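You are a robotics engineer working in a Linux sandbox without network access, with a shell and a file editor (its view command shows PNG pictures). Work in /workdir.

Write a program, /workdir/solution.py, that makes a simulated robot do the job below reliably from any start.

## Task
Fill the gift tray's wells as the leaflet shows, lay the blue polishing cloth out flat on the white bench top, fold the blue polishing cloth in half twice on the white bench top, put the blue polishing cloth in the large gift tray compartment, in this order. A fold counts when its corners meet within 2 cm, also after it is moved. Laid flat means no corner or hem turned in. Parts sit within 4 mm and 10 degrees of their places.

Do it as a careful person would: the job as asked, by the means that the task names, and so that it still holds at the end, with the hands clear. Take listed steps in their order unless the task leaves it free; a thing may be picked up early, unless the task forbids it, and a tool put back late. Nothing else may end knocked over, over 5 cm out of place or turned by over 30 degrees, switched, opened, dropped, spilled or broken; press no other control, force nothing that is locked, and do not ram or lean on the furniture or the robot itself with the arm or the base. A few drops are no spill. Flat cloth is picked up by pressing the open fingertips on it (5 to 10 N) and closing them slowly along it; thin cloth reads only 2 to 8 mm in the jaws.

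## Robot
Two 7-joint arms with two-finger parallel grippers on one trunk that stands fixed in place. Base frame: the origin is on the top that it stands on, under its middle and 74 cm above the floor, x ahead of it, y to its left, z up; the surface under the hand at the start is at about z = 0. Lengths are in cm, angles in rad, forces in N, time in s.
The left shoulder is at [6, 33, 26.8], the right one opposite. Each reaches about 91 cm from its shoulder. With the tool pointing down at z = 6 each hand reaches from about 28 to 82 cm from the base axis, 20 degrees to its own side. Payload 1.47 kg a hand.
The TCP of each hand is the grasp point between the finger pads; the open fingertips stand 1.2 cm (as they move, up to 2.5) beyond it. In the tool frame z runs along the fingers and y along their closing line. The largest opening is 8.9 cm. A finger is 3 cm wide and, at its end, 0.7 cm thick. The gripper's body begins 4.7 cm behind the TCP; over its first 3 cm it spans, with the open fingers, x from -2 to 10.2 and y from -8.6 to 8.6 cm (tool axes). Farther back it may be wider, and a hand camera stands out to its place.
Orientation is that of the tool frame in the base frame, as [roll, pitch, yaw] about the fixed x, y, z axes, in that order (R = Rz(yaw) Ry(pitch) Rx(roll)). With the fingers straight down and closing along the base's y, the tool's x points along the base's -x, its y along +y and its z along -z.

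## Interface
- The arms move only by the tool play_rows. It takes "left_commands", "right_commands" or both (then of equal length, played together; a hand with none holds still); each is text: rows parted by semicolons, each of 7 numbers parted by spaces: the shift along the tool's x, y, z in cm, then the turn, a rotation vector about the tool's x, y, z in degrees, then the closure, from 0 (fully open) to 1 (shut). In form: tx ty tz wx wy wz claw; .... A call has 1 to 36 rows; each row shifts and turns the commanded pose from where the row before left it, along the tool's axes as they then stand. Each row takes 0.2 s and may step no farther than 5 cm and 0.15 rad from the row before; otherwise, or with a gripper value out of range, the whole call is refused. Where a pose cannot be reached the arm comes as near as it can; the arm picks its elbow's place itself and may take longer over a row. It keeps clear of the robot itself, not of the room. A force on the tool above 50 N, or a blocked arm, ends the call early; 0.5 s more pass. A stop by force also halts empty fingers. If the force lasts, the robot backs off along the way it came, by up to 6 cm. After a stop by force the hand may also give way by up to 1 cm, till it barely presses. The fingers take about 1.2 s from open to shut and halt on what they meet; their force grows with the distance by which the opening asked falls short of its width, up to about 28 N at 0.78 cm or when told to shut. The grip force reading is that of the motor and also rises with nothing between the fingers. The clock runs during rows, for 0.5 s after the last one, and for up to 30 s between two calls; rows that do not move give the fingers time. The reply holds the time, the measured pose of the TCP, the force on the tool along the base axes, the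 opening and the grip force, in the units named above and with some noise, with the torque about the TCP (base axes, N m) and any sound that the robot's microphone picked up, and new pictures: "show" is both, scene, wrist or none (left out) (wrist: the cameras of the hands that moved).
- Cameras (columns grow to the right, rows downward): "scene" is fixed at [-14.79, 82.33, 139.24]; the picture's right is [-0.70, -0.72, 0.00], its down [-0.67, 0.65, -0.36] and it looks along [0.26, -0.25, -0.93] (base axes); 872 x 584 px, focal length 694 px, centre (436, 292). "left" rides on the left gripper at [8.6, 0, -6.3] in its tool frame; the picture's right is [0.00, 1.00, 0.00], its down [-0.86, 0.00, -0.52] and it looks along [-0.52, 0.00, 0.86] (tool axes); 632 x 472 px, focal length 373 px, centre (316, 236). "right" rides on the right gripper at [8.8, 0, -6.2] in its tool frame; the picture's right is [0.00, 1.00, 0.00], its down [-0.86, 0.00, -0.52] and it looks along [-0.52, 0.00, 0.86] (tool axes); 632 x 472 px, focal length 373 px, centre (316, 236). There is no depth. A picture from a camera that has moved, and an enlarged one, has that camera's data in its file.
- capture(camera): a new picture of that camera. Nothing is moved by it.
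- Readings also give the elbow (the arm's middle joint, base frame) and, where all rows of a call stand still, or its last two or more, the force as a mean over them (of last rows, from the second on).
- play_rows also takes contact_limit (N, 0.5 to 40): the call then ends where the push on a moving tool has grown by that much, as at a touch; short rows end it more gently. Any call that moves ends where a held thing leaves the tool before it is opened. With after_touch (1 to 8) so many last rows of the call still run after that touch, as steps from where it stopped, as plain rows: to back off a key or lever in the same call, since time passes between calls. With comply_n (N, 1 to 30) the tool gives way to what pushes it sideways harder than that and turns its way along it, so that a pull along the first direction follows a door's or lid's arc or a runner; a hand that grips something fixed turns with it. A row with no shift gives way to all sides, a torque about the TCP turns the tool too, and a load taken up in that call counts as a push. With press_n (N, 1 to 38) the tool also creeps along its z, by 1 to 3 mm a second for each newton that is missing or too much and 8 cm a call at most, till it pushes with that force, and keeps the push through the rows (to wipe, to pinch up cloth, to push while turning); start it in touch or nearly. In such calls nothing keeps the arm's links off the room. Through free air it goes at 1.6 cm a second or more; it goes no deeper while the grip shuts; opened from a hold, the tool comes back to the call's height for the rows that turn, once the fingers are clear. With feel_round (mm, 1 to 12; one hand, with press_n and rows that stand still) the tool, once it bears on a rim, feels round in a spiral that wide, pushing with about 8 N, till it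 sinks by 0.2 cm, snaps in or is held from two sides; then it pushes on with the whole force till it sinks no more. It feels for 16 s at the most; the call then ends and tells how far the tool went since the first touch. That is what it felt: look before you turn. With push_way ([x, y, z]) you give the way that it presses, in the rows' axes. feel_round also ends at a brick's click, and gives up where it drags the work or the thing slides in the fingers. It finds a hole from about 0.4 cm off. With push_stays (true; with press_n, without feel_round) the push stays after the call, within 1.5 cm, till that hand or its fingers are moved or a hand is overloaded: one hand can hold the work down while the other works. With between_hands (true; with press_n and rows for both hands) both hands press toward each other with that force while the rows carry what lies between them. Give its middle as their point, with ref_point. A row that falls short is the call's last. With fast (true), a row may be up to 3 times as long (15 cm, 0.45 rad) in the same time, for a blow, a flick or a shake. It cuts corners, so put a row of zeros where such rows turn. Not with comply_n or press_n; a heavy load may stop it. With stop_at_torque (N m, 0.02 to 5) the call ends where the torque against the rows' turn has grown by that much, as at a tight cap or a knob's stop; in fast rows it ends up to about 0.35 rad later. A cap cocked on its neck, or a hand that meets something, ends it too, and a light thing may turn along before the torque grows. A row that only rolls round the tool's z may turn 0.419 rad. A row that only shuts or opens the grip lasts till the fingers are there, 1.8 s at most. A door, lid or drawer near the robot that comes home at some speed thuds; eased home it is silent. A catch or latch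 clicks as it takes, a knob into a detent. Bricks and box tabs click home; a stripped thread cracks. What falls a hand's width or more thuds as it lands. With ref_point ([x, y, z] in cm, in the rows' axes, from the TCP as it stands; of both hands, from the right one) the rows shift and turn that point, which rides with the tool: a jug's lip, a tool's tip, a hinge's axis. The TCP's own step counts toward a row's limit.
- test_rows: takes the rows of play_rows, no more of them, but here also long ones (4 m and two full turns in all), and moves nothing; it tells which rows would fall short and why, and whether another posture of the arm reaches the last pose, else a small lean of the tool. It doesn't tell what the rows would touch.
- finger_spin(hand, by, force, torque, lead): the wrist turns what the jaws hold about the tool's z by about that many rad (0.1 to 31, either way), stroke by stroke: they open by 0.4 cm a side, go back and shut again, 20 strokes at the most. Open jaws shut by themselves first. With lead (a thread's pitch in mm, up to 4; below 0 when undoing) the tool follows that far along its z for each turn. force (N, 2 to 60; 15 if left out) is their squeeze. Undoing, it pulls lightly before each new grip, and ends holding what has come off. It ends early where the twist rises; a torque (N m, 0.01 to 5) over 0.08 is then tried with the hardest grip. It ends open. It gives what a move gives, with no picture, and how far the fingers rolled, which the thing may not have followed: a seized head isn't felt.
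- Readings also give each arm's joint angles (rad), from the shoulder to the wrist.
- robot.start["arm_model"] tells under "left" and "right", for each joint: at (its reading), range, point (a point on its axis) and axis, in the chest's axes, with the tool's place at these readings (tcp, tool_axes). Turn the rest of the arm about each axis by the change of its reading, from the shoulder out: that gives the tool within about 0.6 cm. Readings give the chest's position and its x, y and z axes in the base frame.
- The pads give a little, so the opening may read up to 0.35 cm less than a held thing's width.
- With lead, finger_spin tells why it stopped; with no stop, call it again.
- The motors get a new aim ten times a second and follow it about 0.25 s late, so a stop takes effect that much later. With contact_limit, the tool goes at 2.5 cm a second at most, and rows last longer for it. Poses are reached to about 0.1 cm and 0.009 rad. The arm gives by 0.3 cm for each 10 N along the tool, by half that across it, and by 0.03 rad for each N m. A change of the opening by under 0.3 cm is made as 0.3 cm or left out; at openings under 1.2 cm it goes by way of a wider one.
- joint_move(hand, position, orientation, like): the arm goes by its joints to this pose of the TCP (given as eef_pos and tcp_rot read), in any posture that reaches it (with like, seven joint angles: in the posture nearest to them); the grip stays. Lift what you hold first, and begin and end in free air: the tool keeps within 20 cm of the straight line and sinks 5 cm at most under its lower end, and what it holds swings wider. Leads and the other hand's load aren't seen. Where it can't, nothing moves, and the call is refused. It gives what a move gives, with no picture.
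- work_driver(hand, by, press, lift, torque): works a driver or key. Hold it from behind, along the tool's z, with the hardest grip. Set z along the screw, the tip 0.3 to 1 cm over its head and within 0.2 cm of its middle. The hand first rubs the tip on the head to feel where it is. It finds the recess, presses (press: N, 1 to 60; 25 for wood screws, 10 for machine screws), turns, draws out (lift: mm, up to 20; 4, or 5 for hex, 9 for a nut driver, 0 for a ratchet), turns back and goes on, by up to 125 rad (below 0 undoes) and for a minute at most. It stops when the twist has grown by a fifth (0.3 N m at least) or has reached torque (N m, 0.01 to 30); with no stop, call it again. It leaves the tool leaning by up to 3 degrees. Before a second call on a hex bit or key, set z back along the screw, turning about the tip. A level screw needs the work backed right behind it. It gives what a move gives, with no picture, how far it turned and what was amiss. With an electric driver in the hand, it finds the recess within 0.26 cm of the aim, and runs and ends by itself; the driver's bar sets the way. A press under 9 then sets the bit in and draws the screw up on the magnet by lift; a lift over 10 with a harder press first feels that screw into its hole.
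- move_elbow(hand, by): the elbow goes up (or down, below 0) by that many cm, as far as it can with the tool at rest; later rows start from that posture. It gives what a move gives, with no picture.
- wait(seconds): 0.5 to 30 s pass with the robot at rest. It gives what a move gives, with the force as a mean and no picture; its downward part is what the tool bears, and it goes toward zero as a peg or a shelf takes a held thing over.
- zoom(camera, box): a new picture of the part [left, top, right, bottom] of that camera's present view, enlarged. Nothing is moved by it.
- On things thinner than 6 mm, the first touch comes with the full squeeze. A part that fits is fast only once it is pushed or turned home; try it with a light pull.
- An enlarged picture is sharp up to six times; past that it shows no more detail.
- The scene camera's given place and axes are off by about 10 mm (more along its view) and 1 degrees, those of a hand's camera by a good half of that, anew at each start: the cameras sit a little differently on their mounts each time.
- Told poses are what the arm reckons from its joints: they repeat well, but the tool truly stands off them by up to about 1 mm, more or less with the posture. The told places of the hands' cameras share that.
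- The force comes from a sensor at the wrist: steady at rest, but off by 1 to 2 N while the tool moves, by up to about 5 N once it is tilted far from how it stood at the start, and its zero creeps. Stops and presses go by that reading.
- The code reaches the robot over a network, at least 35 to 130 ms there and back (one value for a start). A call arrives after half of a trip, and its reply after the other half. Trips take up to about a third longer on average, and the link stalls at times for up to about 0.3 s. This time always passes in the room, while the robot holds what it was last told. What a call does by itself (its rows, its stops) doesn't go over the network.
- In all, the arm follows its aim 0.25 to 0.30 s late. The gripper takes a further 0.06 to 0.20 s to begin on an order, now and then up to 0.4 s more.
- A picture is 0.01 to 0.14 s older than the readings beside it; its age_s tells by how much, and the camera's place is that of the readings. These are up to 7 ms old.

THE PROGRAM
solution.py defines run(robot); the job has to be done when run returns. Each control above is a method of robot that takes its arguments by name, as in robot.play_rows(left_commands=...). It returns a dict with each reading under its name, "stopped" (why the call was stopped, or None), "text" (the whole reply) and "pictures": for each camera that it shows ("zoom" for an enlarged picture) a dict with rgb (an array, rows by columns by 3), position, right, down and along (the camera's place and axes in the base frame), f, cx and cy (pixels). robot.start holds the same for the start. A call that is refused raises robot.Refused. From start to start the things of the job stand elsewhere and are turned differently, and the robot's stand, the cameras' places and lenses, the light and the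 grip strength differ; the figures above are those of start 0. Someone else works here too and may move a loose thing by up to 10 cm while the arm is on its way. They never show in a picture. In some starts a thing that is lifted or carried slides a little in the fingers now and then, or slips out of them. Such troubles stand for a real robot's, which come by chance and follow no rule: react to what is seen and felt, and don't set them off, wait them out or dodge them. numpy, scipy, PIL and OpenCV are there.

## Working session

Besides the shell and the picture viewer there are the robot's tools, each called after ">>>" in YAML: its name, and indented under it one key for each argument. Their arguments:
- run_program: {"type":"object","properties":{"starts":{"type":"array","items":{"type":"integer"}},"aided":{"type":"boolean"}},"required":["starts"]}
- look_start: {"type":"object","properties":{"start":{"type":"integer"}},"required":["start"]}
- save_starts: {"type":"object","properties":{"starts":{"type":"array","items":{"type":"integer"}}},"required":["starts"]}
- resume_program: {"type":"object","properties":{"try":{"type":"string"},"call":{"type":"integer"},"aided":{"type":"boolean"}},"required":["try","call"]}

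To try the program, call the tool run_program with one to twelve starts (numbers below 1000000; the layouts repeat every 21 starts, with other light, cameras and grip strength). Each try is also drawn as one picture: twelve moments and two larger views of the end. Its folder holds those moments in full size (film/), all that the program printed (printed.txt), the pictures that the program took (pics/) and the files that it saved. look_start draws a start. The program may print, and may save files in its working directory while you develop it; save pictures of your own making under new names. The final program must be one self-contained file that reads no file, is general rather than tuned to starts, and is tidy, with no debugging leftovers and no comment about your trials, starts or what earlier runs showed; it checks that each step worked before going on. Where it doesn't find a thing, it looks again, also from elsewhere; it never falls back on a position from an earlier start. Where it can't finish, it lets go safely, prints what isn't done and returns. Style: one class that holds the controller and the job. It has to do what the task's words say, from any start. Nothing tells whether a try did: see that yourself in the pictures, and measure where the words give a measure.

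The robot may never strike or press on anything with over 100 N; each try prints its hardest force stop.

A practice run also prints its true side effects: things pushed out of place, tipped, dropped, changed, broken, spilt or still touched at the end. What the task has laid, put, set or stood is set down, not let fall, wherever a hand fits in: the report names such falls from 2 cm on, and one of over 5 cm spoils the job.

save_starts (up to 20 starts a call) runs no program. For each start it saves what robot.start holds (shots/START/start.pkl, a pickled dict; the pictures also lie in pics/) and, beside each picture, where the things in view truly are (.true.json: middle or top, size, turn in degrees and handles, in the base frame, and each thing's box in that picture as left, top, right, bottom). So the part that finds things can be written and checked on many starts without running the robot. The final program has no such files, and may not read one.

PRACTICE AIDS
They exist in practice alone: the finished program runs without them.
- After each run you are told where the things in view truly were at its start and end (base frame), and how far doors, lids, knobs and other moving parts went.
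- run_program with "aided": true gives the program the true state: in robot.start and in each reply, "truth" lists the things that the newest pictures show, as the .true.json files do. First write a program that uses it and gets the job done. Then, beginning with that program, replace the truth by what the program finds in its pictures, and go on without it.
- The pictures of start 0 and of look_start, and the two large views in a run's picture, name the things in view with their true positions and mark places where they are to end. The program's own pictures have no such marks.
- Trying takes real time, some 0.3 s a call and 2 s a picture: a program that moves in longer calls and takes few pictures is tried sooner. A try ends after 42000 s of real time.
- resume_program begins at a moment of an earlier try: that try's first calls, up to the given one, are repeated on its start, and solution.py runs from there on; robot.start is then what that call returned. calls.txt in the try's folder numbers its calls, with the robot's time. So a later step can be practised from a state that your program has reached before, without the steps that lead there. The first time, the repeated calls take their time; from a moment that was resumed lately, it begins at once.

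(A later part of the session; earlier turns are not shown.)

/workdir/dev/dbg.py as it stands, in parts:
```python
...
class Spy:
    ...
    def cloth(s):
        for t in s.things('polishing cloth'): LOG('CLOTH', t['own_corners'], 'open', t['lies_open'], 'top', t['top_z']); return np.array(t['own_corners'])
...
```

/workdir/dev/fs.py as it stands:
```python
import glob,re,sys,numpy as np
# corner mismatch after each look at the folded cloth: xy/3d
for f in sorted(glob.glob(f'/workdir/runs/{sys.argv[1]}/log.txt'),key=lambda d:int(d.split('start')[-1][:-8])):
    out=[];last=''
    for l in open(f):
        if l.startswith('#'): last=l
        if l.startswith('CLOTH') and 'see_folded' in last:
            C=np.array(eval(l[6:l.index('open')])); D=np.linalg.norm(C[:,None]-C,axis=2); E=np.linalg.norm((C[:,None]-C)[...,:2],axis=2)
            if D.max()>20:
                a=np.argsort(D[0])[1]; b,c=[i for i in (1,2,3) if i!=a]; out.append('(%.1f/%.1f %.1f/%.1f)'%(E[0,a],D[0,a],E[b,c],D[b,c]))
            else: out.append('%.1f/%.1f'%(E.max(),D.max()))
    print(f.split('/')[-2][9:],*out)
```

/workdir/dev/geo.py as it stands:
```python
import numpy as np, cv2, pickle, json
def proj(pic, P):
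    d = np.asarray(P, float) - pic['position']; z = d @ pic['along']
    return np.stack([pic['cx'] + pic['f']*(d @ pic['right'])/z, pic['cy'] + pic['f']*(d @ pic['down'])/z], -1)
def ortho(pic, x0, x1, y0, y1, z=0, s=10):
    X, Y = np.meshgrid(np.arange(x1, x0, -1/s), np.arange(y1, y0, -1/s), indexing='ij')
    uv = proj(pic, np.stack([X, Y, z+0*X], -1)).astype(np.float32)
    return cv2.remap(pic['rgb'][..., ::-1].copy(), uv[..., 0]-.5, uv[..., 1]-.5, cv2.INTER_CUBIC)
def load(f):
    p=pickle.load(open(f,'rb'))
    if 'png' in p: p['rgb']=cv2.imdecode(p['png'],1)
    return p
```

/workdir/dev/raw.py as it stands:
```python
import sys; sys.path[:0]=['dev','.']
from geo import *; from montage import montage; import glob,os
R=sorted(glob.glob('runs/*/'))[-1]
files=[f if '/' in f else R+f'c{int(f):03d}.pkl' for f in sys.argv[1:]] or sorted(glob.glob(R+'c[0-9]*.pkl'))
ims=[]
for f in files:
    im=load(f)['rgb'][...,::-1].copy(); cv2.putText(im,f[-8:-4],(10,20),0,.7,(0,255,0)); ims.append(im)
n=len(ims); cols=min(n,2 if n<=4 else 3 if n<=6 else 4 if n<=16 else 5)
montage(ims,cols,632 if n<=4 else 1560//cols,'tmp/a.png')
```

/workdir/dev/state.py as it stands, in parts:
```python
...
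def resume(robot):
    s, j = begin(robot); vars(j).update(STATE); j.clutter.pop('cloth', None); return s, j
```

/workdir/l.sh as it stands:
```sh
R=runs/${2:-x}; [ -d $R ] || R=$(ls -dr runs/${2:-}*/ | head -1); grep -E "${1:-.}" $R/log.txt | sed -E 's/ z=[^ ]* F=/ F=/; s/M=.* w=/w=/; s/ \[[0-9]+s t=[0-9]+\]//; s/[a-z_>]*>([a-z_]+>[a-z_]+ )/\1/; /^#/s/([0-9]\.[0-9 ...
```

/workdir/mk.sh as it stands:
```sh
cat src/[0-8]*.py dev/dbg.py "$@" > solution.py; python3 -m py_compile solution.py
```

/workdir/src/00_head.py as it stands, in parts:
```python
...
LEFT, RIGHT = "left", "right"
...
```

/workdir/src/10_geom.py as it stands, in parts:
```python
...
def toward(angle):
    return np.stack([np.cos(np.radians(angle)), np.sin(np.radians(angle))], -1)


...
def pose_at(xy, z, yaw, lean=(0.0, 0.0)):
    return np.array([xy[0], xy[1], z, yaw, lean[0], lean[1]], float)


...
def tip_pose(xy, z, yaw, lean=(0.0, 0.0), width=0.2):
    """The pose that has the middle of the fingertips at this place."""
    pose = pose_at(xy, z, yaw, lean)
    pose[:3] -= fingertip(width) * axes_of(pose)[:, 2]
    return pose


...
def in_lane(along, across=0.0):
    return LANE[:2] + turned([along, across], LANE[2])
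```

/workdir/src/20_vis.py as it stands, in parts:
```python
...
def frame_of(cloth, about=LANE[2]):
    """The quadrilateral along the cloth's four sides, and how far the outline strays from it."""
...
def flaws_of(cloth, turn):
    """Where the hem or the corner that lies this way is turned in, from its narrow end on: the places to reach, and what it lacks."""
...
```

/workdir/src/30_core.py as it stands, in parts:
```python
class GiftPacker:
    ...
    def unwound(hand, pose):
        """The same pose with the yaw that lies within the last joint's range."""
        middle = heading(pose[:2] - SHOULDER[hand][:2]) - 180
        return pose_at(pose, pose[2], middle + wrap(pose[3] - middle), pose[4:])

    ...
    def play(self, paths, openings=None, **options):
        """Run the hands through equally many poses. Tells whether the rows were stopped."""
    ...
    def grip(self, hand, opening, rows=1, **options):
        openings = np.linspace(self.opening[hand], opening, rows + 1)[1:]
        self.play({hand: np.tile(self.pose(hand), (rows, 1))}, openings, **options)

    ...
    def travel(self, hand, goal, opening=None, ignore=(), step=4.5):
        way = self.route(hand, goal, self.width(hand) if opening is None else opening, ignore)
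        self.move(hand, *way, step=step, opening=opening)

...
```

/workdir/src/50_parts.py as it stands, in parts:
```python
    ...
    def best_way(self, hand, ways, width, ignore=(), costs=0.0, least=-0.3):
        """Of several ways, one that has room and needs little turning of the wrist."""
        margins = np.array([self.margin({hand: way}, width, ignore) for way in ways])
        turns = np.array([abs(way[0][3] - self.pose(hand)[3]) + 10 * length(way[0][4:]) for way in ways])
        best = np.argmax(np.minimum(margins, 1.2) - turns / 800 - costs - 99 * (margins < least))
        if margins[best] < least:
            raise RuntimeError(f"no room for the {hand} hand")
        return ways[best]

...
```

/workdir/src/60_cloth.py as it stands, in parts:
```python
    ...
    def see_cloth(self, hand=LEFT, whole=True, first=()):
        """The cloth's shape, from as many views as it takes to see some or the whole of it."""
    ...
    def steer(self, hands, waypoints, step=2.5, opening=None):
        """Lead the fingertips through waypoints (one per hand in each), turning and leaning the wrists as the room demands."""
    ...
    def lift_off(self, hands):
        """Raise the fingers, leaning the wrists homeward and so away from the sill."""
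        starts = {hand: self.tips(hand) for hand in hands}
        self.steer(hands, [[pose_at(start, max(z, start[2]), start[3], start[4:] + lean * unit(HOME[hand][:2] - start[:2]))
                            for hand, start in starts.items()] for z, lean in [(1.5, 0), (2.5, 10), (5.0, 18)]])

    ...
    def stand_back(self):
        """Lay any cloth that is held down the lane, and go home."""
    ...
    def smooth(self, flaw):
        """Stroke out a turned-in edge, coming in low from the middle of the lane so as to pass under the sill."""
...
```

```bash
cd /workdir; cp -r src src_091; python3 dev/su.py '091_*' | sed 's/<stopped in row[^>]*> *//g; s/RAISE //g; s/no room for the/NR/g; s/spread_cloth>smooth_out>_smooth>//g; s/>best_way//g' | cut -c1-1100; python3 dev/fs.py '091_*'; grep -H SHORT runs/091*/log.txt | cut -c10-; grep -E "leant|blocked|NEAR SILL" runs/091*/log.txt | cut -c10-120 | head -20
```

```text
== 39 [#188 0.26] OPEN [#232 0.75] LAY [#253 0.98 m27.5 k0.2 s1.4 b4,6,14,9] -180:2.0 [#265 0.99 m27.8 k0.5 s1.1 b5,6,11,8] -180:1.3 [#277 0.99 m27.6 k0.3 s0.9 b5,4,9,9] 135:0.9 [#289 0.99 m27.8 k0.3 s0.9 b5,6,9,8] -135:0.9 [#302 0.99 m27.7 k0.3 s0.8 b5,5,7,8] LAY [#323 1.01 m28.6 k1.0 s1.3 b10,2,13,7] 45:0.9 [#335 1.01 m28.6 k0.7 s0.6 b5,1,4,6] FOLD 
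== 40 [#208 0.26] OPEN [#252 0.78] LAY [#273 0.98 m27.3 k1.0 s2.7 b7,3,3,27] 180:1.1 180:1.1 [#293 0.98 m27.2 k0.9 s2.5 b6,3,4,25] 180:1.4 [#305 0.98 m27.1 k1.0 s2.5 b7,4,4,25] 135:2.5 [#317 0.98 m27.2 k1.0 s2.5 b6,4,5,25] LAY [#338 1.00 m28.3 k0.3 s1.2 b12,6,4,7] 45:1.2 [#350 1.00 m28.2 k0.1 s0.7 b5,5,5,7] FOLD
== 41 [#184 0.26] OPEN <stopped in row 9 (right hand): the held thing left the tool; the commanded pose is n> [#211 0.35] OPEN <NR left hand draw_out>bite>touch_down> <NR left hand draw_out>bite>touch_down> OPEN [#255 0.97 m27.5 k1.0 s1.3 b2,10,3,13] -90:1.3 [#267 0.98 m27.6 k0.9 s1.3 b2,1,4,13] -90:1.0 [#280 0.98 m27.6 k0.9 s1.4 b3,1,4,14] 135:1.4 [#292 0.98 m27.6 k0.9 s1.0 b2,1,3,10] 135:1.0 [#304 0.98 m27.8 k1.2 s1.0 b2,2,4,10] LAY [#325 1.02 m28.8 k0.4 s0.7 b7,6,3,3] FOLD [#425 0.28]
== 42 [#164 0.27] OPEN [#209 0.41] OPEN [#256 0.36] OPEN <NR right hand take_trailing_corner>bite>touch_down> [#279 0.36] OPEN [#323 0.34] OPEN [#367 0.50] OPEN [#412 0.68] LAY [#433 0.99 m27.8 k0.1 s2.4 b8,5,24,1] 45:0.8 [#445 1.00 m28.5 k0.5 s2.5 b9,4,25,1] -135:2.5 [#457 0.99 m28.1 k0.3 s1.0 b10,4,3,1] FOLD [#556 0.28]
== 43 [#196 0.26] OPEN [#240 0.65] LAY [#261 0.92 m24.5 k2.8 s2.3 b14,22,10,23] 0:0.9 0:4.4 <NR left hand smooth> [#273 0.96 m27.6 k0.3 s2.2 b3,4,13,22] -90:2.1 [#285 0.97 m27.9 k0.9 s2.2 b1,3,3,22] 135:2.2 [#297 0.98 m28.1 k1.4 s1.9 b4,1,5,19] <NR left hand lay_again>bite>touch_down> [#301 0.98 m28.0 k1.2 s2.0 b3,2,4,20] 135:2.0 [#313 0.97 m28.1 k1.4 s1.9 b3,1,4,19] OPEN [#358 0.78] LAY [#379 0.96 m25.1 k1.7 s1.3 b1,5,1,13] 180:1.3 180:2.2 180:2.5 [#405 0.93 m24.7 k1.6 s1.5 b1,5,4,15] 135:1.5 [#417 0.94 m24.7 k1.6 s0.8 b1,5,4,4] LAY [#438 1.01 m28.4 k0.6 s0.7 b5,7,5,2] FOLD 
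== 44 [#168 0.27] OPEN [#212 0.86 m23.8 k1.8 s2.0 b8,5,5,15] 0:3.0 0:1.8 0:1.0 [#238 0.88 m24.5 k1.2 s2.0 b9,11,6,15] 0:1.1 [#250 0.88 m24.6 k1.5 s2.0 b9,10,5,16] 90:2.6 90:1.3 [#269 0.88 m24.5 k1.4 s1.9 b10,11,4,14] -90:0.9 -90:1.4 -90:2.7 -90:4.3 [#303 0.92 m25.5 k3.4 s1.3 b9,3,1,13] -90:1.0 -90:1.8 [#323 0.94 m26.3 k3.0 s1.1 b7,4,6,11] -90:1.6 <NR left hand smooth> [#327 0.94 m26.3 k2.9 s1.0 b8,3,6,10] -180:2.0 -180:1.5 [#346 0.95 m26.9 k2.4 s1.0 b8,3,3,10] -180:1.3 -180:1.2 [#365 0.95 m26.8 k2.3 s0.9 b9,3,1,9] 45:0.9 [#378 0.99 m28.0 k2.0 s0.6 b5,2,1,6] FOLD
== 45 [#165 0.27] OPEN [#209 0.85 m23.8 k0.6 s0.8 b2,4,3,6] 90:3.1 90:3.8 90:3.9 90:4.5 90:4.3 <NR left hand smooth> [#242 0.86 m24.2 k0.8 s0.9 b1,4,4,5] -90:3.7 -90:3.7 -90:4.0 -90:4.1 -90:4.3 [#283 0.85 m24.0 k0.9 s0.8 b0,4,4,7] LAY <the cloth slipped out of the fingers spread_cloth>lay_again>lay_by_hem>hang> [#300 0.51] OPEN [#346 0.33] OPEN <the left upper arm leant on something, up to 4 N> <the left upper arm leant on something, up to 5 N> [#391 0.54] OPEN <NR right hand open_out>lay_by_hem>lay_edge>stroke> <no clear way for the left hand spread_cloth>stand_back>go_home>travel>route>
== 46 [#168 0.27] OPEN [#214 0.90 m23.4 k1.5 s1.5 b15,12,3,10] 0:3.1 0:4.7 [#233 0.96 m26.4 k1.6 s1.1 b7,3,3,8] 0:1.0 [#245 0.96 m26.4 k1.3 s1.5 b8,2,3,8] 90:1.5 <NEAR SILL 0.22 left _smooth>smooth>stroke> [#258 0.96 m26.6 k1.1 s1.5 b7,2,2,8] -90:1.1 [#270 0.96 m26.5 k1.0 s1.6 b8,3,2,8] LAY [#291 0.95 m24.8 k1.4 s1.3 b6,3,3,13] 180:1.5 180:2.5 180:2.4 [#317 0.94 m25.0 k1.2 s1.2 b6,2,2,12] -180:2.5 -180:2.6 [#337 0.94 m24.7 k1.1 s1.2 b6,3,2,12] 135:1.2 [#349 0.94 m24.8 k1.3 s1.0 b5,2,2,10] 135:1.0 [#361 0.94 m24.9 k1.3 s0.9 b6,2,1,9] LAY [#382 1.00 m28.2 k1.2 s0.7 b2,2,3,6] FOLD [#483 0.28]
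== 47 [#202 0.26] OPEN <stopped in row 3 (right hand): the held thing left the tool; the commanded pose is n> [#241 0.42] OPEN [#286 0.73] LAY [#307 1.02 m28.8 k0.6 s0.8 b2,6,6,8] 135:0.8 [#319 1.02 m28.8 k0.5 s0.8 b3,6,5,8] FOLD 
== 48 [#168 0.27] OPEN [#212 0.77] LAY [#233 1.01 m28.4 k0.9 s0.7 b3,7,3,3] FOLD <the cloth isn't folded neatly pack_cloth>slide_to_edge>see_folded>
== 49 [#180 0.27] OPEN [#224 0.68] LAY [#245 0.83 m23.3 k3.6 s2.6 b6,4,8,0] 90:2.5 90:3.1 90:2.8 90:2.9 90:2.6 [#287 0.92 m23.6 k3.0 s1.2 b2,3,5,12] 180:1.6 180:2.6 <NR left hand smooth> 180:3.7 180:3.8 [#314 0.94 m24.9 k2.4 s2.5 b5,4,2,5] 180:1.4 180:2.4 <NR left hand smooth> 180:2.8 180:0.8 [#342 0.94 m24.7 k2.4 s2.1 b5,5,3,4] <the right hand fell short of its goal bite>touch_down>travel>move>follow> [#350 0.94 m24.6 k2.6 s2.3 b5,5,3,4] 180:1.5 <NR left hand smooth> 180:2.5 <NR left hand smooth> 180:2.9 180:1.4 [#369 0.94 m24.4 k2.7 s2.7 b5,5,4,5] OPEN [#413 0.77] LAY [#434 0.69] LAY [#455 1.00 m28.5 k0.2 s1.0 b6,4,6,10] 135:1.0 [#467 1.00 m28.5 k0.2 s1.4 b7,3,5,14] LAY [#488 1.01 m28.4 k0.4 s0.9 b9,8,3,7] 45:0.9 [#500 1.01 m28.7 k0.2 s1.0 b2,10,4,8] -45:1.0 [#513 1.01 m28.5 k0.4 s0.8 b3,7,4,8] FOLD <the cloth isn't folded neatly pack_cloth>slide_to_edge>see_folded>
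== 50 [#220 0.27] OPEN <stopped in row 7 (right hand): the held thing left the tool; the commanded pose is n> [#247 0.30] OPEN <NR left hand draw_out>bite>touch_down> OPEN [#291 0.78] LAY [#312 0.98 m27.1 k2.6 s1.3 b3,7,10,6] -180:1.4 [#324 1.01 m28.5 k0.9 s1.3 b2,7,4,13] 135:1.3 [#336 1.01 m28.7 k0.7 s1.4 b4,7,4,14] LAY [#357 1.01 m28.5 k1.4 s1.6 b6,4,16,3] -135:1.6 [#369 1.01 m28.7 k1.2 s1.1 b6,3,11,3] -135:1.1 [#382 1.01 m28.4 k1.4 s1.2 b6,3,12,2] LAY [#403 1.01 m28.2 k0.0 s1.5 b8,15,3,9] -45:1.5 [#415 1.01 m28.4 k0.1 s0.8 b8,4,2,8] 135:0.8 [#427 1.01 m28.3 k0.4 s0.9 b9,3,3,6] FOLD 
39 (1.8/2.1 1.0/1.4) (0.8/1.0 1.1/1.5) (0.8/1.1 0.9/1.8) 1.8/1.9 1.8/1.9 1.8/1.9 1.6/1.7
40 (1.5/2.4 1.4/1.9) (1.2/2.4 1.4/2.1) (1.3/2.4 1.3/2.6) 2.8/2.9 2.8/2.9 2.5/2.6
41 (0.5/0.5 1.6/1.9) (0.7/0.7 1.7/1.9) (0.6/0.7 1.6/1.8) 2.2/2.2 2.2/2.2 3.4/3.4
42 (0.6/1.4 2.1/2.1) (0.8/1.4 2.1/2.1) (0.7/1.4 1.8/2.2) 1.9/1.9 1.9/2.0 1.8/1.8
43 (0.8/0.9 0.4/0.5) (0.7/0.8 0.4/0.5) (0.6/0.6 0.4/0.4) 0.5/0.5 0.5/0.5 1.4/1.4
44 (2.4/2.6 1.3/1.3) (1.9/2.1 1.4/1.4) (2.0/2.1 1.3/1.4) 2.1/2.2 2.2/2.3 2.5/2.5
45
46 (1.0/1.4 0.9/1.0) (0.9/1.3 0.9/0.9) (0.9/1.3 0.9/1.1) 2.1/2.2 2.0/2.1 1.4/1.4
47 (1.2/1.2 1.6/2.1) (1.0/1.0 1.7/2.2) (1.0/1.1 1.7/2.2) 1.9/2.0 2.0/2.1 2.8/2.9
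48 (1.5/2.9 0.4/0.7) (1.7/3.1 0.5/0.8) (1.8/3.2 0.6/0.9) (1.6/3.1 0.7/0.8) 0.7/0.7 0.7/0.7 0.7/0.7 0.7/0.7 0.7/0.7
49 (0.4/1.0 3.5/3.5) (0.3/1.0 4.1/4.1)
50 (0.3/0.4 1.1/1.6) (0.4/0.5 1.2/1.7) (0.4/0.5 1.1/1.7) 1.1/1.1 1.1/1.1 0.7/0.8
start39/log.txt:SHORT c3 0.9 z1.3 | c0 0.0 z1.2 | c1 -0.0 z0.1 | c2 0.3 z0.2
start40/log.txt:SHORT c3 0.8 z2.0 | c0 -0.2 z1.6 | c1 0.2 z0.3 | c2 0.1 z0.1
start41/log.txt:SHORT c0 0.5 z0.6 | c1 0.7 z1.5 | c2 -0.2 z0.1 | c3 -0.2 z0.1
start42/log.txt:SHORT c3 1.9 z0.1 | c0 0.3 z1.4 | c1 0.3 z1.6 | c2 0.1 z0.1
start43/log.txt:SHORT c3 -0.0 z0.1 | c2 0.0 z0.1 | c1 0.1 z0.1 | c0 -0.3 z0.1
start44/log.txt:SHORT c3 0.1 z0.1 | c0 -0.1 z1.0 | c1 -0.2 z0.8 | c2 0.2 z0.1
start46/log.txt:SHORT c3 0.1 z0.8 | c0 0.1 z1.2 | c1 0.2 z0.6 | c2 0.3 z0.1
start47/log.txt:SHORT c0 0.2 z0.8 | c1 1.6 z1.3 | c2 0.4 z1.2 | c3 0.7 z0.7
start48/log.txt:SHORT c2 0.1 z0.8 | c3 1.3 z2.5 | c0 0.1 z1.0 | c1 -0.0 z0.1
start49/log.txt:SHORT c3 0.1 z0.5 | c0 0.3 z1.1 | c1 0.2 z0.5 | c2 0.5 z0.1
start50/log.txt:SHORT c0 0.3 z0.2 | c1 0.7 z1.7 | c2 -0.0 z0.1 | c3 0.1 z0.1
start45/log.txt:    !! the left upper arm leant on something, up to 4 N
start45/log.txt:    !! the left upper arm leant on something, up to 5 N
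start46/log.txt:    !! NEAR SILL 0.22 left _smooth>smooth>stroke
```

```bash
cd /workdir && cat dev/cf.py | head -30; python3 dev/cf.py '091_start4[0147]' '0:9' 260 see_folded 6
```

```text
import sys
exec(open('/workdir/dev/off.py').read())
# folded views centred on the cloth: RUNS slice width
sl=sys.argv[2]; w=int(sys.argv[3]); who=sys.argv[4] if len(sys.argv)>4 else 'see_folded'; n=int(sys.argv[5]) if len(sys.argv)>5 else 0; rows=[]
for d in sorted(glob.glob(f'/workdir/runs/{sys.argv[1]}'),key=lambda d:int(d.split('start')[-1])):
    F=eval("[f for f in sorted(glob.glob(d+'/c*.pkl')) if who in pickle.load(open(f,'rb'))['who']]["+sl+"]"); row=[]
    for f in F:
        j,v=restore(f); cells,places=cloth_cells(v); pts=places[largest_patch(np.uint8(cells>0))>0]; c=(pts.max(0)+pts.min(0))/2; r=np.ptp(pts,axis=0).max()/2+2
        m=np.linspace(r,-r,w); X,Y=np.meshgrid(c[0]+m,c[1]+m,indexing='ij')
        im=sample(v,v.rgb[...,::-1],at_height(np.dstack([X,Y]),0.4)); im=(255*(im/255)**0.75).astype(np.uint8); lab='%s:%s'%(d.split('start')[-1],f[-7:-4])
        for t in v.truth or []:
            if 'polishing' in t['name']:
                C=np.array(t['own_corners']); lab+=' z'+','.join('%.1f'%z for z in C[:,2])
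                for i,q in enumerate(to_level(v,to_pixels(v,C),0.4)): cv2.circle(im,(int(w/2-(q[1]-c[1])*w/2/r),int(w/2-(q[0]-c[0])*w/2/r)),2,[(0,0,255),(0,255,0),(255,0,255),(0,255,255)][i],1)
        cv2.putText(im,lab,(2,12),0,0.45,(0,0,255),1); im[:,-1]=0; im[-1]=0; row.append(im)
    if row: rows.append(row)
if n: montage(sum(rows,[]),n,w,'/workdir/tmp/a.png')
else:
    n=max(map(len,rows)); cv2.imwrite('/workdir/tmp/a.png',np.vstack([np.hstack(r+[np.zeros((w,w,3),np.uint8)]*(n-len(r))) for r in rows]))
```

View /workdir/tmp/a.png

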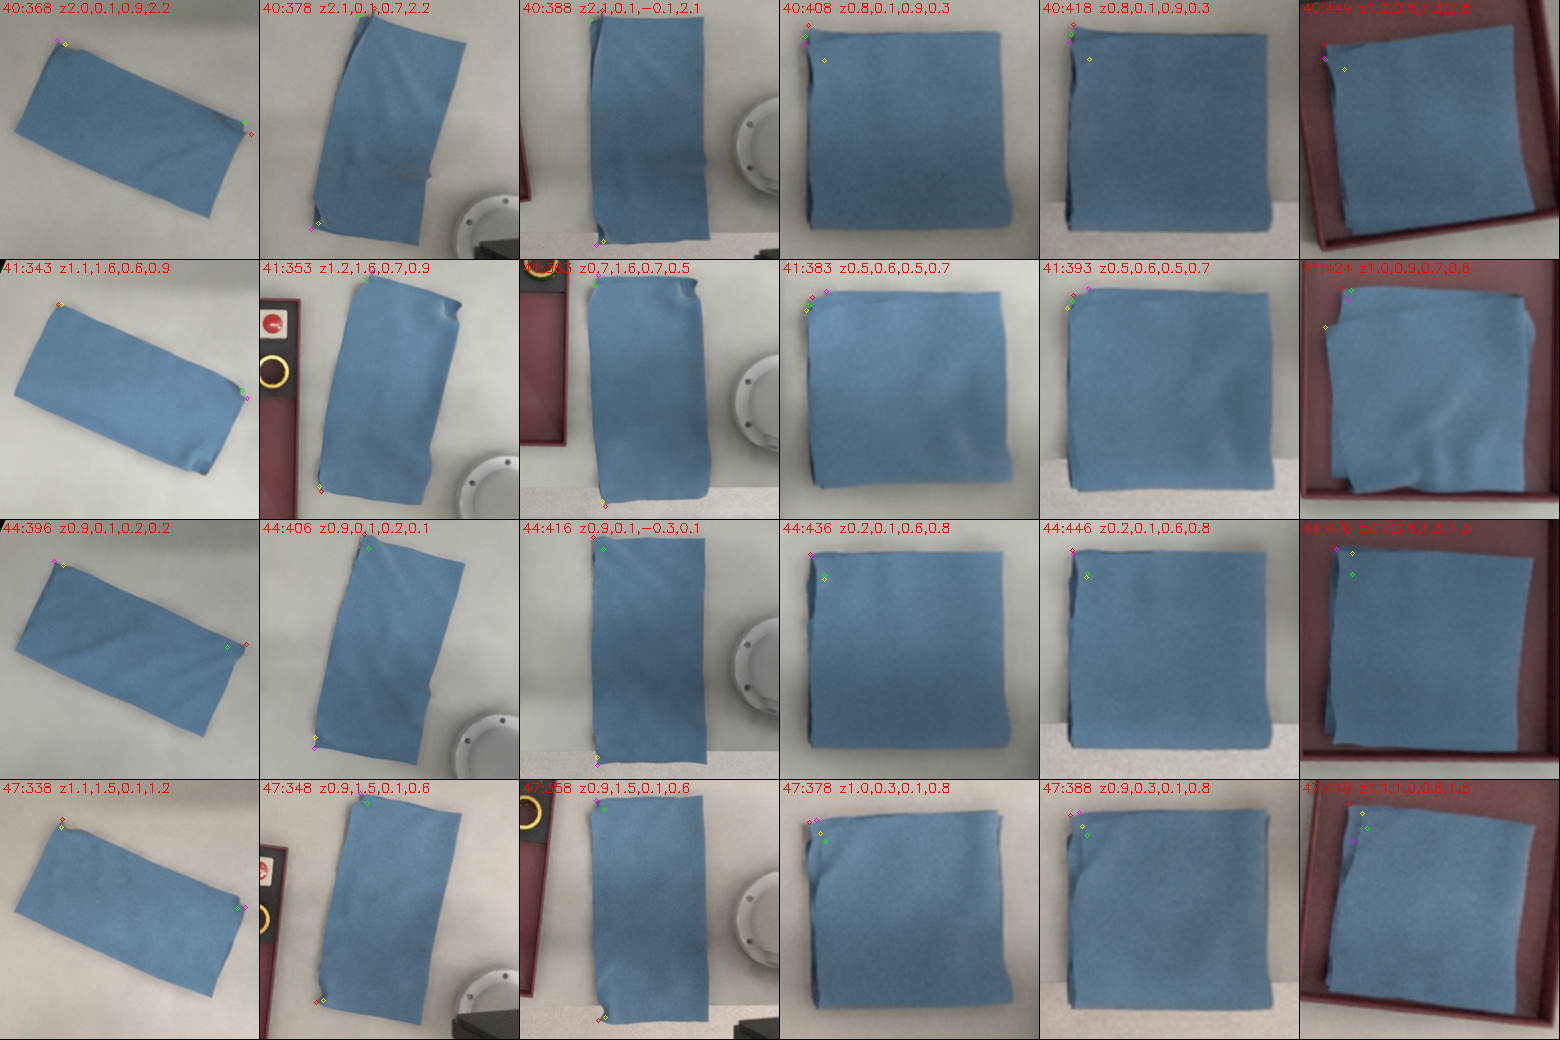

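```bash
cd /workdir && cat > dev/e44.py <<'E'
def uncurl(j, hand, P, inward, hinge=1.8, d=9):
    s = j.robot; u = toward(inward); hub = in_lane(-1.5); H = P + hinge*u
    yaw = j.unwound(hand, pose_at(P, 0, inward+90))[3]
    j.travel(hand, tip_pose(hub, 4, yaw), 3.4)
    j.steer([hand], [[pose_at(hub, 2.4, yaw)], [pose_at(H-1.7*u, 2.3, yaw)], [pose_at(H-1.7*u, 0.4, yaw)]], 1.5)
    s.capture(camera=hand); s.cloth()
    ops = np.r_[np.arange(3.4, 1.1, -0.4), 0, 0, 0]
    j.play({hand: [tip_pose(H-o/2*u, 0.4, yaw, width=max(o, 0.2)) for o in np.r_[3.4, ops[:-1]]]}, ops)
    s.capture(camera=hand); s.cloth()
    j.steer([hand], [[pose_at(H+a*u, z, yaw)] for a, z in [(1, 2), (d-1, 2.4), (d, 0.5)]], 1.2)
    s.capture(camera=hand); s.cloth()
    j.steer([hand], [[pose_at(H+a*u, z, yaw)] for a, z in [(d-1, 2.4), (1, 2), (0, 1.2)]], 1.2)
    s.capture(camera=hand); s.cloth()
    j.grip(hand, 3.4)
    j.steer([hand], [[pose_at(H, 2.3, yaw)], [pose_at(hub, 2.4, yaw)]]); j.lift_off([hand])
@guarded
def run(robot):
    s, j = resume(robot)
    j.stand_back(); c = j.see_cloth(); f = frame_of(c)
    for flaw in flaws_of(c, 0): j.smooth(flaw)
    for k in range(2):
        f = frame_of(j.see_cloth())
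        uncurl(j, LEFT, f.corners[0], f.heading+45+180)
    f = frame_of(j.see_cloth())
E
sh mk.sh dev/state.py dev/e44.py
```

```text
(no output)
```

>>> resume_program:
  try: "081_start29"
  call: 260
  aided: true

```text
start 29: the program ran to its end; ended at 673 s after 82 calls; force stops 0; side effects: none; picture: runs/092_start29/film.png
truly, at the start (base frame, cm): gift tray middle [14.2, 80.5, 1.1], turned -94.0 degrees; napkin ring middle [25.6, 55.0, 1.4], turned -91.0 degrees; thimble middle [38.7, 29.5, 1.4], turned -56.0 degrees; napkin ring middle [37.0, 64.6, 1.4], turned -52.0 degrees; pill pot middle [31.5, 32.2, 1.6], turned -99.0 degrees; polish phial middle [35.2, 48.3, 2.6], turned -126.0 degrees; brooch mount middle [14.2, 96.0, 1.3], turned -99.0 degrees; blue polishing cloth middle [19.5, 44.7, 1.6], its own corners [[13.6, 49.4, 0.1], [9.6, 43.4, 1.0], [29.2, 41.0, 0.1], [22.7, 53.4, 0.1]], 26% lying open; large gift tray compartment top [7.9, 80.9, 0.4], turned -94.0 degrees
truly, at the end (base frame, cm): gift tray middle [14.2, 80.5, 1.1], turned -94.0 degrees; napkin ring middle [21.3, 86.4, 1.9], turned -105.0 degrees; thimble middle [20.8, 79.9, 1.9], turned -70.0 degrees; napkin ring middle [20.3, 73.7, 1.9], turned -67.0 degrees; pill pot middle [27.3, 85.8, 2.1], turned -130.0 degrees; polish phial middle [26.9, 79.4, 3.1], turned -126.0 degrees; brooch mount middle [26.4, 73.1, 1.8], turned -95.0 degrees; blue polishing cloth middle [36.5, 25.0, 0.1], its own corners [[42.6, 5.4, 0.8], [55.5, 30.4, 0.9], [30.1, 44.9, 0.1], [17.3, 19.1, 0.6]], 99% lying open; white bench top top [29.6, 19.2, 0.0], turned -90.0 degrees; large gift tray compartment top [8.0, 80.9, 0.4], turned -94.0 degrees; yellow t-shirt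 middle [19.9, -7.1, 3.2], its own corners (two of the hem, then the upper outer ends) [[12.0, -7.5, 0.1], [19.2, -6.7, 0.1], [24.8, -16.9, 0.1], [14.4, 0.6, 0.1]], the middle of its top edge [28.3, -9.3, 0.5], 20% lying open; leaflet middle [51.9, 72.7, 13.3], turned -87.0 degrees
```

```bash
cd /workdir && sh l.sh 'CLOTH|RAISE|!!|FAIL|\] uncurl l' | cut -c1-150; python3 dev/raw.py
```

```text
CLOTH [[38.4, 7.5, 0.8], [50.5, 30.5, 1.3], [29.1, 45.1, 0.1], [16.9, 19.2, 0.6]] open 0.88 top 1.5
 !! stopped in row 1 (left hand): the held thing left the tool; the commanded pose is now the measured one
 !! stopped in row 1 (left hand): the held thing left the tool; the commanded pose is now the measured one
 !! stopped in row 1 (left hand): the held thing left the tool; the commanded pose is now the measured one
CLOTH [[42.6, 5.4, 0.8], [54.8, 30.2, 1.7], [30.1, 44.9, 0.1], [17.2, 19.0, 0.6]] open 0.99 top 1.7
CLOTH [[42.6, 5.4, 0.8], [54.8, 30.2, 1.7], [30.1, 44.9, 0.1], [17.2, 19.0, 0.6]] open 0.99 top 1.7
#51 uncurl l [ 53.6 30.5 2.9 -72.9 -0.1 0.0] F=[ 0.3 -0.1 0.8] w=0.17
CLOTH [[42.6, 5.4, 0.8], [53.8, 30.0, 1.6], [30.1, 44.9, 0.1], [17.3, 19.1, 0.6]] open 0.98 top 1.6
CLOTH [[42.6, 5.4, 0.8], [45.2, 27.4, 1.7], [30.1, 44.9, 0.1], [17.3, 19.1, 0.6]] open 0.93 top 1.7
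CLOTH [[42.6, 5.4, 0.8], [53.8, 30.0, 2.4], [30.1, 44.9, 0.1], [17.3, 19.1, 0.6]] open 0.98 top 2.4
CLOTH [[42.6, 5.4, 0.8], [55.4, 30.4, 1.3], [30.1, 44.9, 0.1], [17.3, 19.1, 0.6]] open 0.99 top 1.3
CLOTH [[42.6, 5.4, 0.8], [55.6, 30.5, 0.7], [30.1, 44.9, 0.1], [17.3, 19.1, 0.6]] open 0.99 top 1.3
#68 uncurl l [ 53.9 30.6 2.9 -73.1 0.1 0.1] F=[ 0.2 -0.6 0.3] w=0.13
CLOTH [[42.6, 5.4, 0.8], [54.1, 30.1, 1.1], [30.1, 44.9, 0.1], [17.3, 19.1, 0.6]] open 0.98 top 1.3
CLOTH [[42.6, 5.4, 0.8], [45.6, 27.4, 1.1], [30.1, 44.9, 0.1], [17.3, 19.1, 0.6]] open 0.94 top 1.7
CLOTH [[42.6, 5.4, 0.8], [54.1, 30.1, 1.8], [30.1, 44.9, 0.1], [17.3, 19.1, 0.6]] open 0.98 top 1.8
CLOTH [[42.6, 5.4, 0.8], [55.5, 30.4, 0.9], [30.1, 44.9, 0.1], [17.3, 19.1, 0.6]] open 0.99 top 1.3
```

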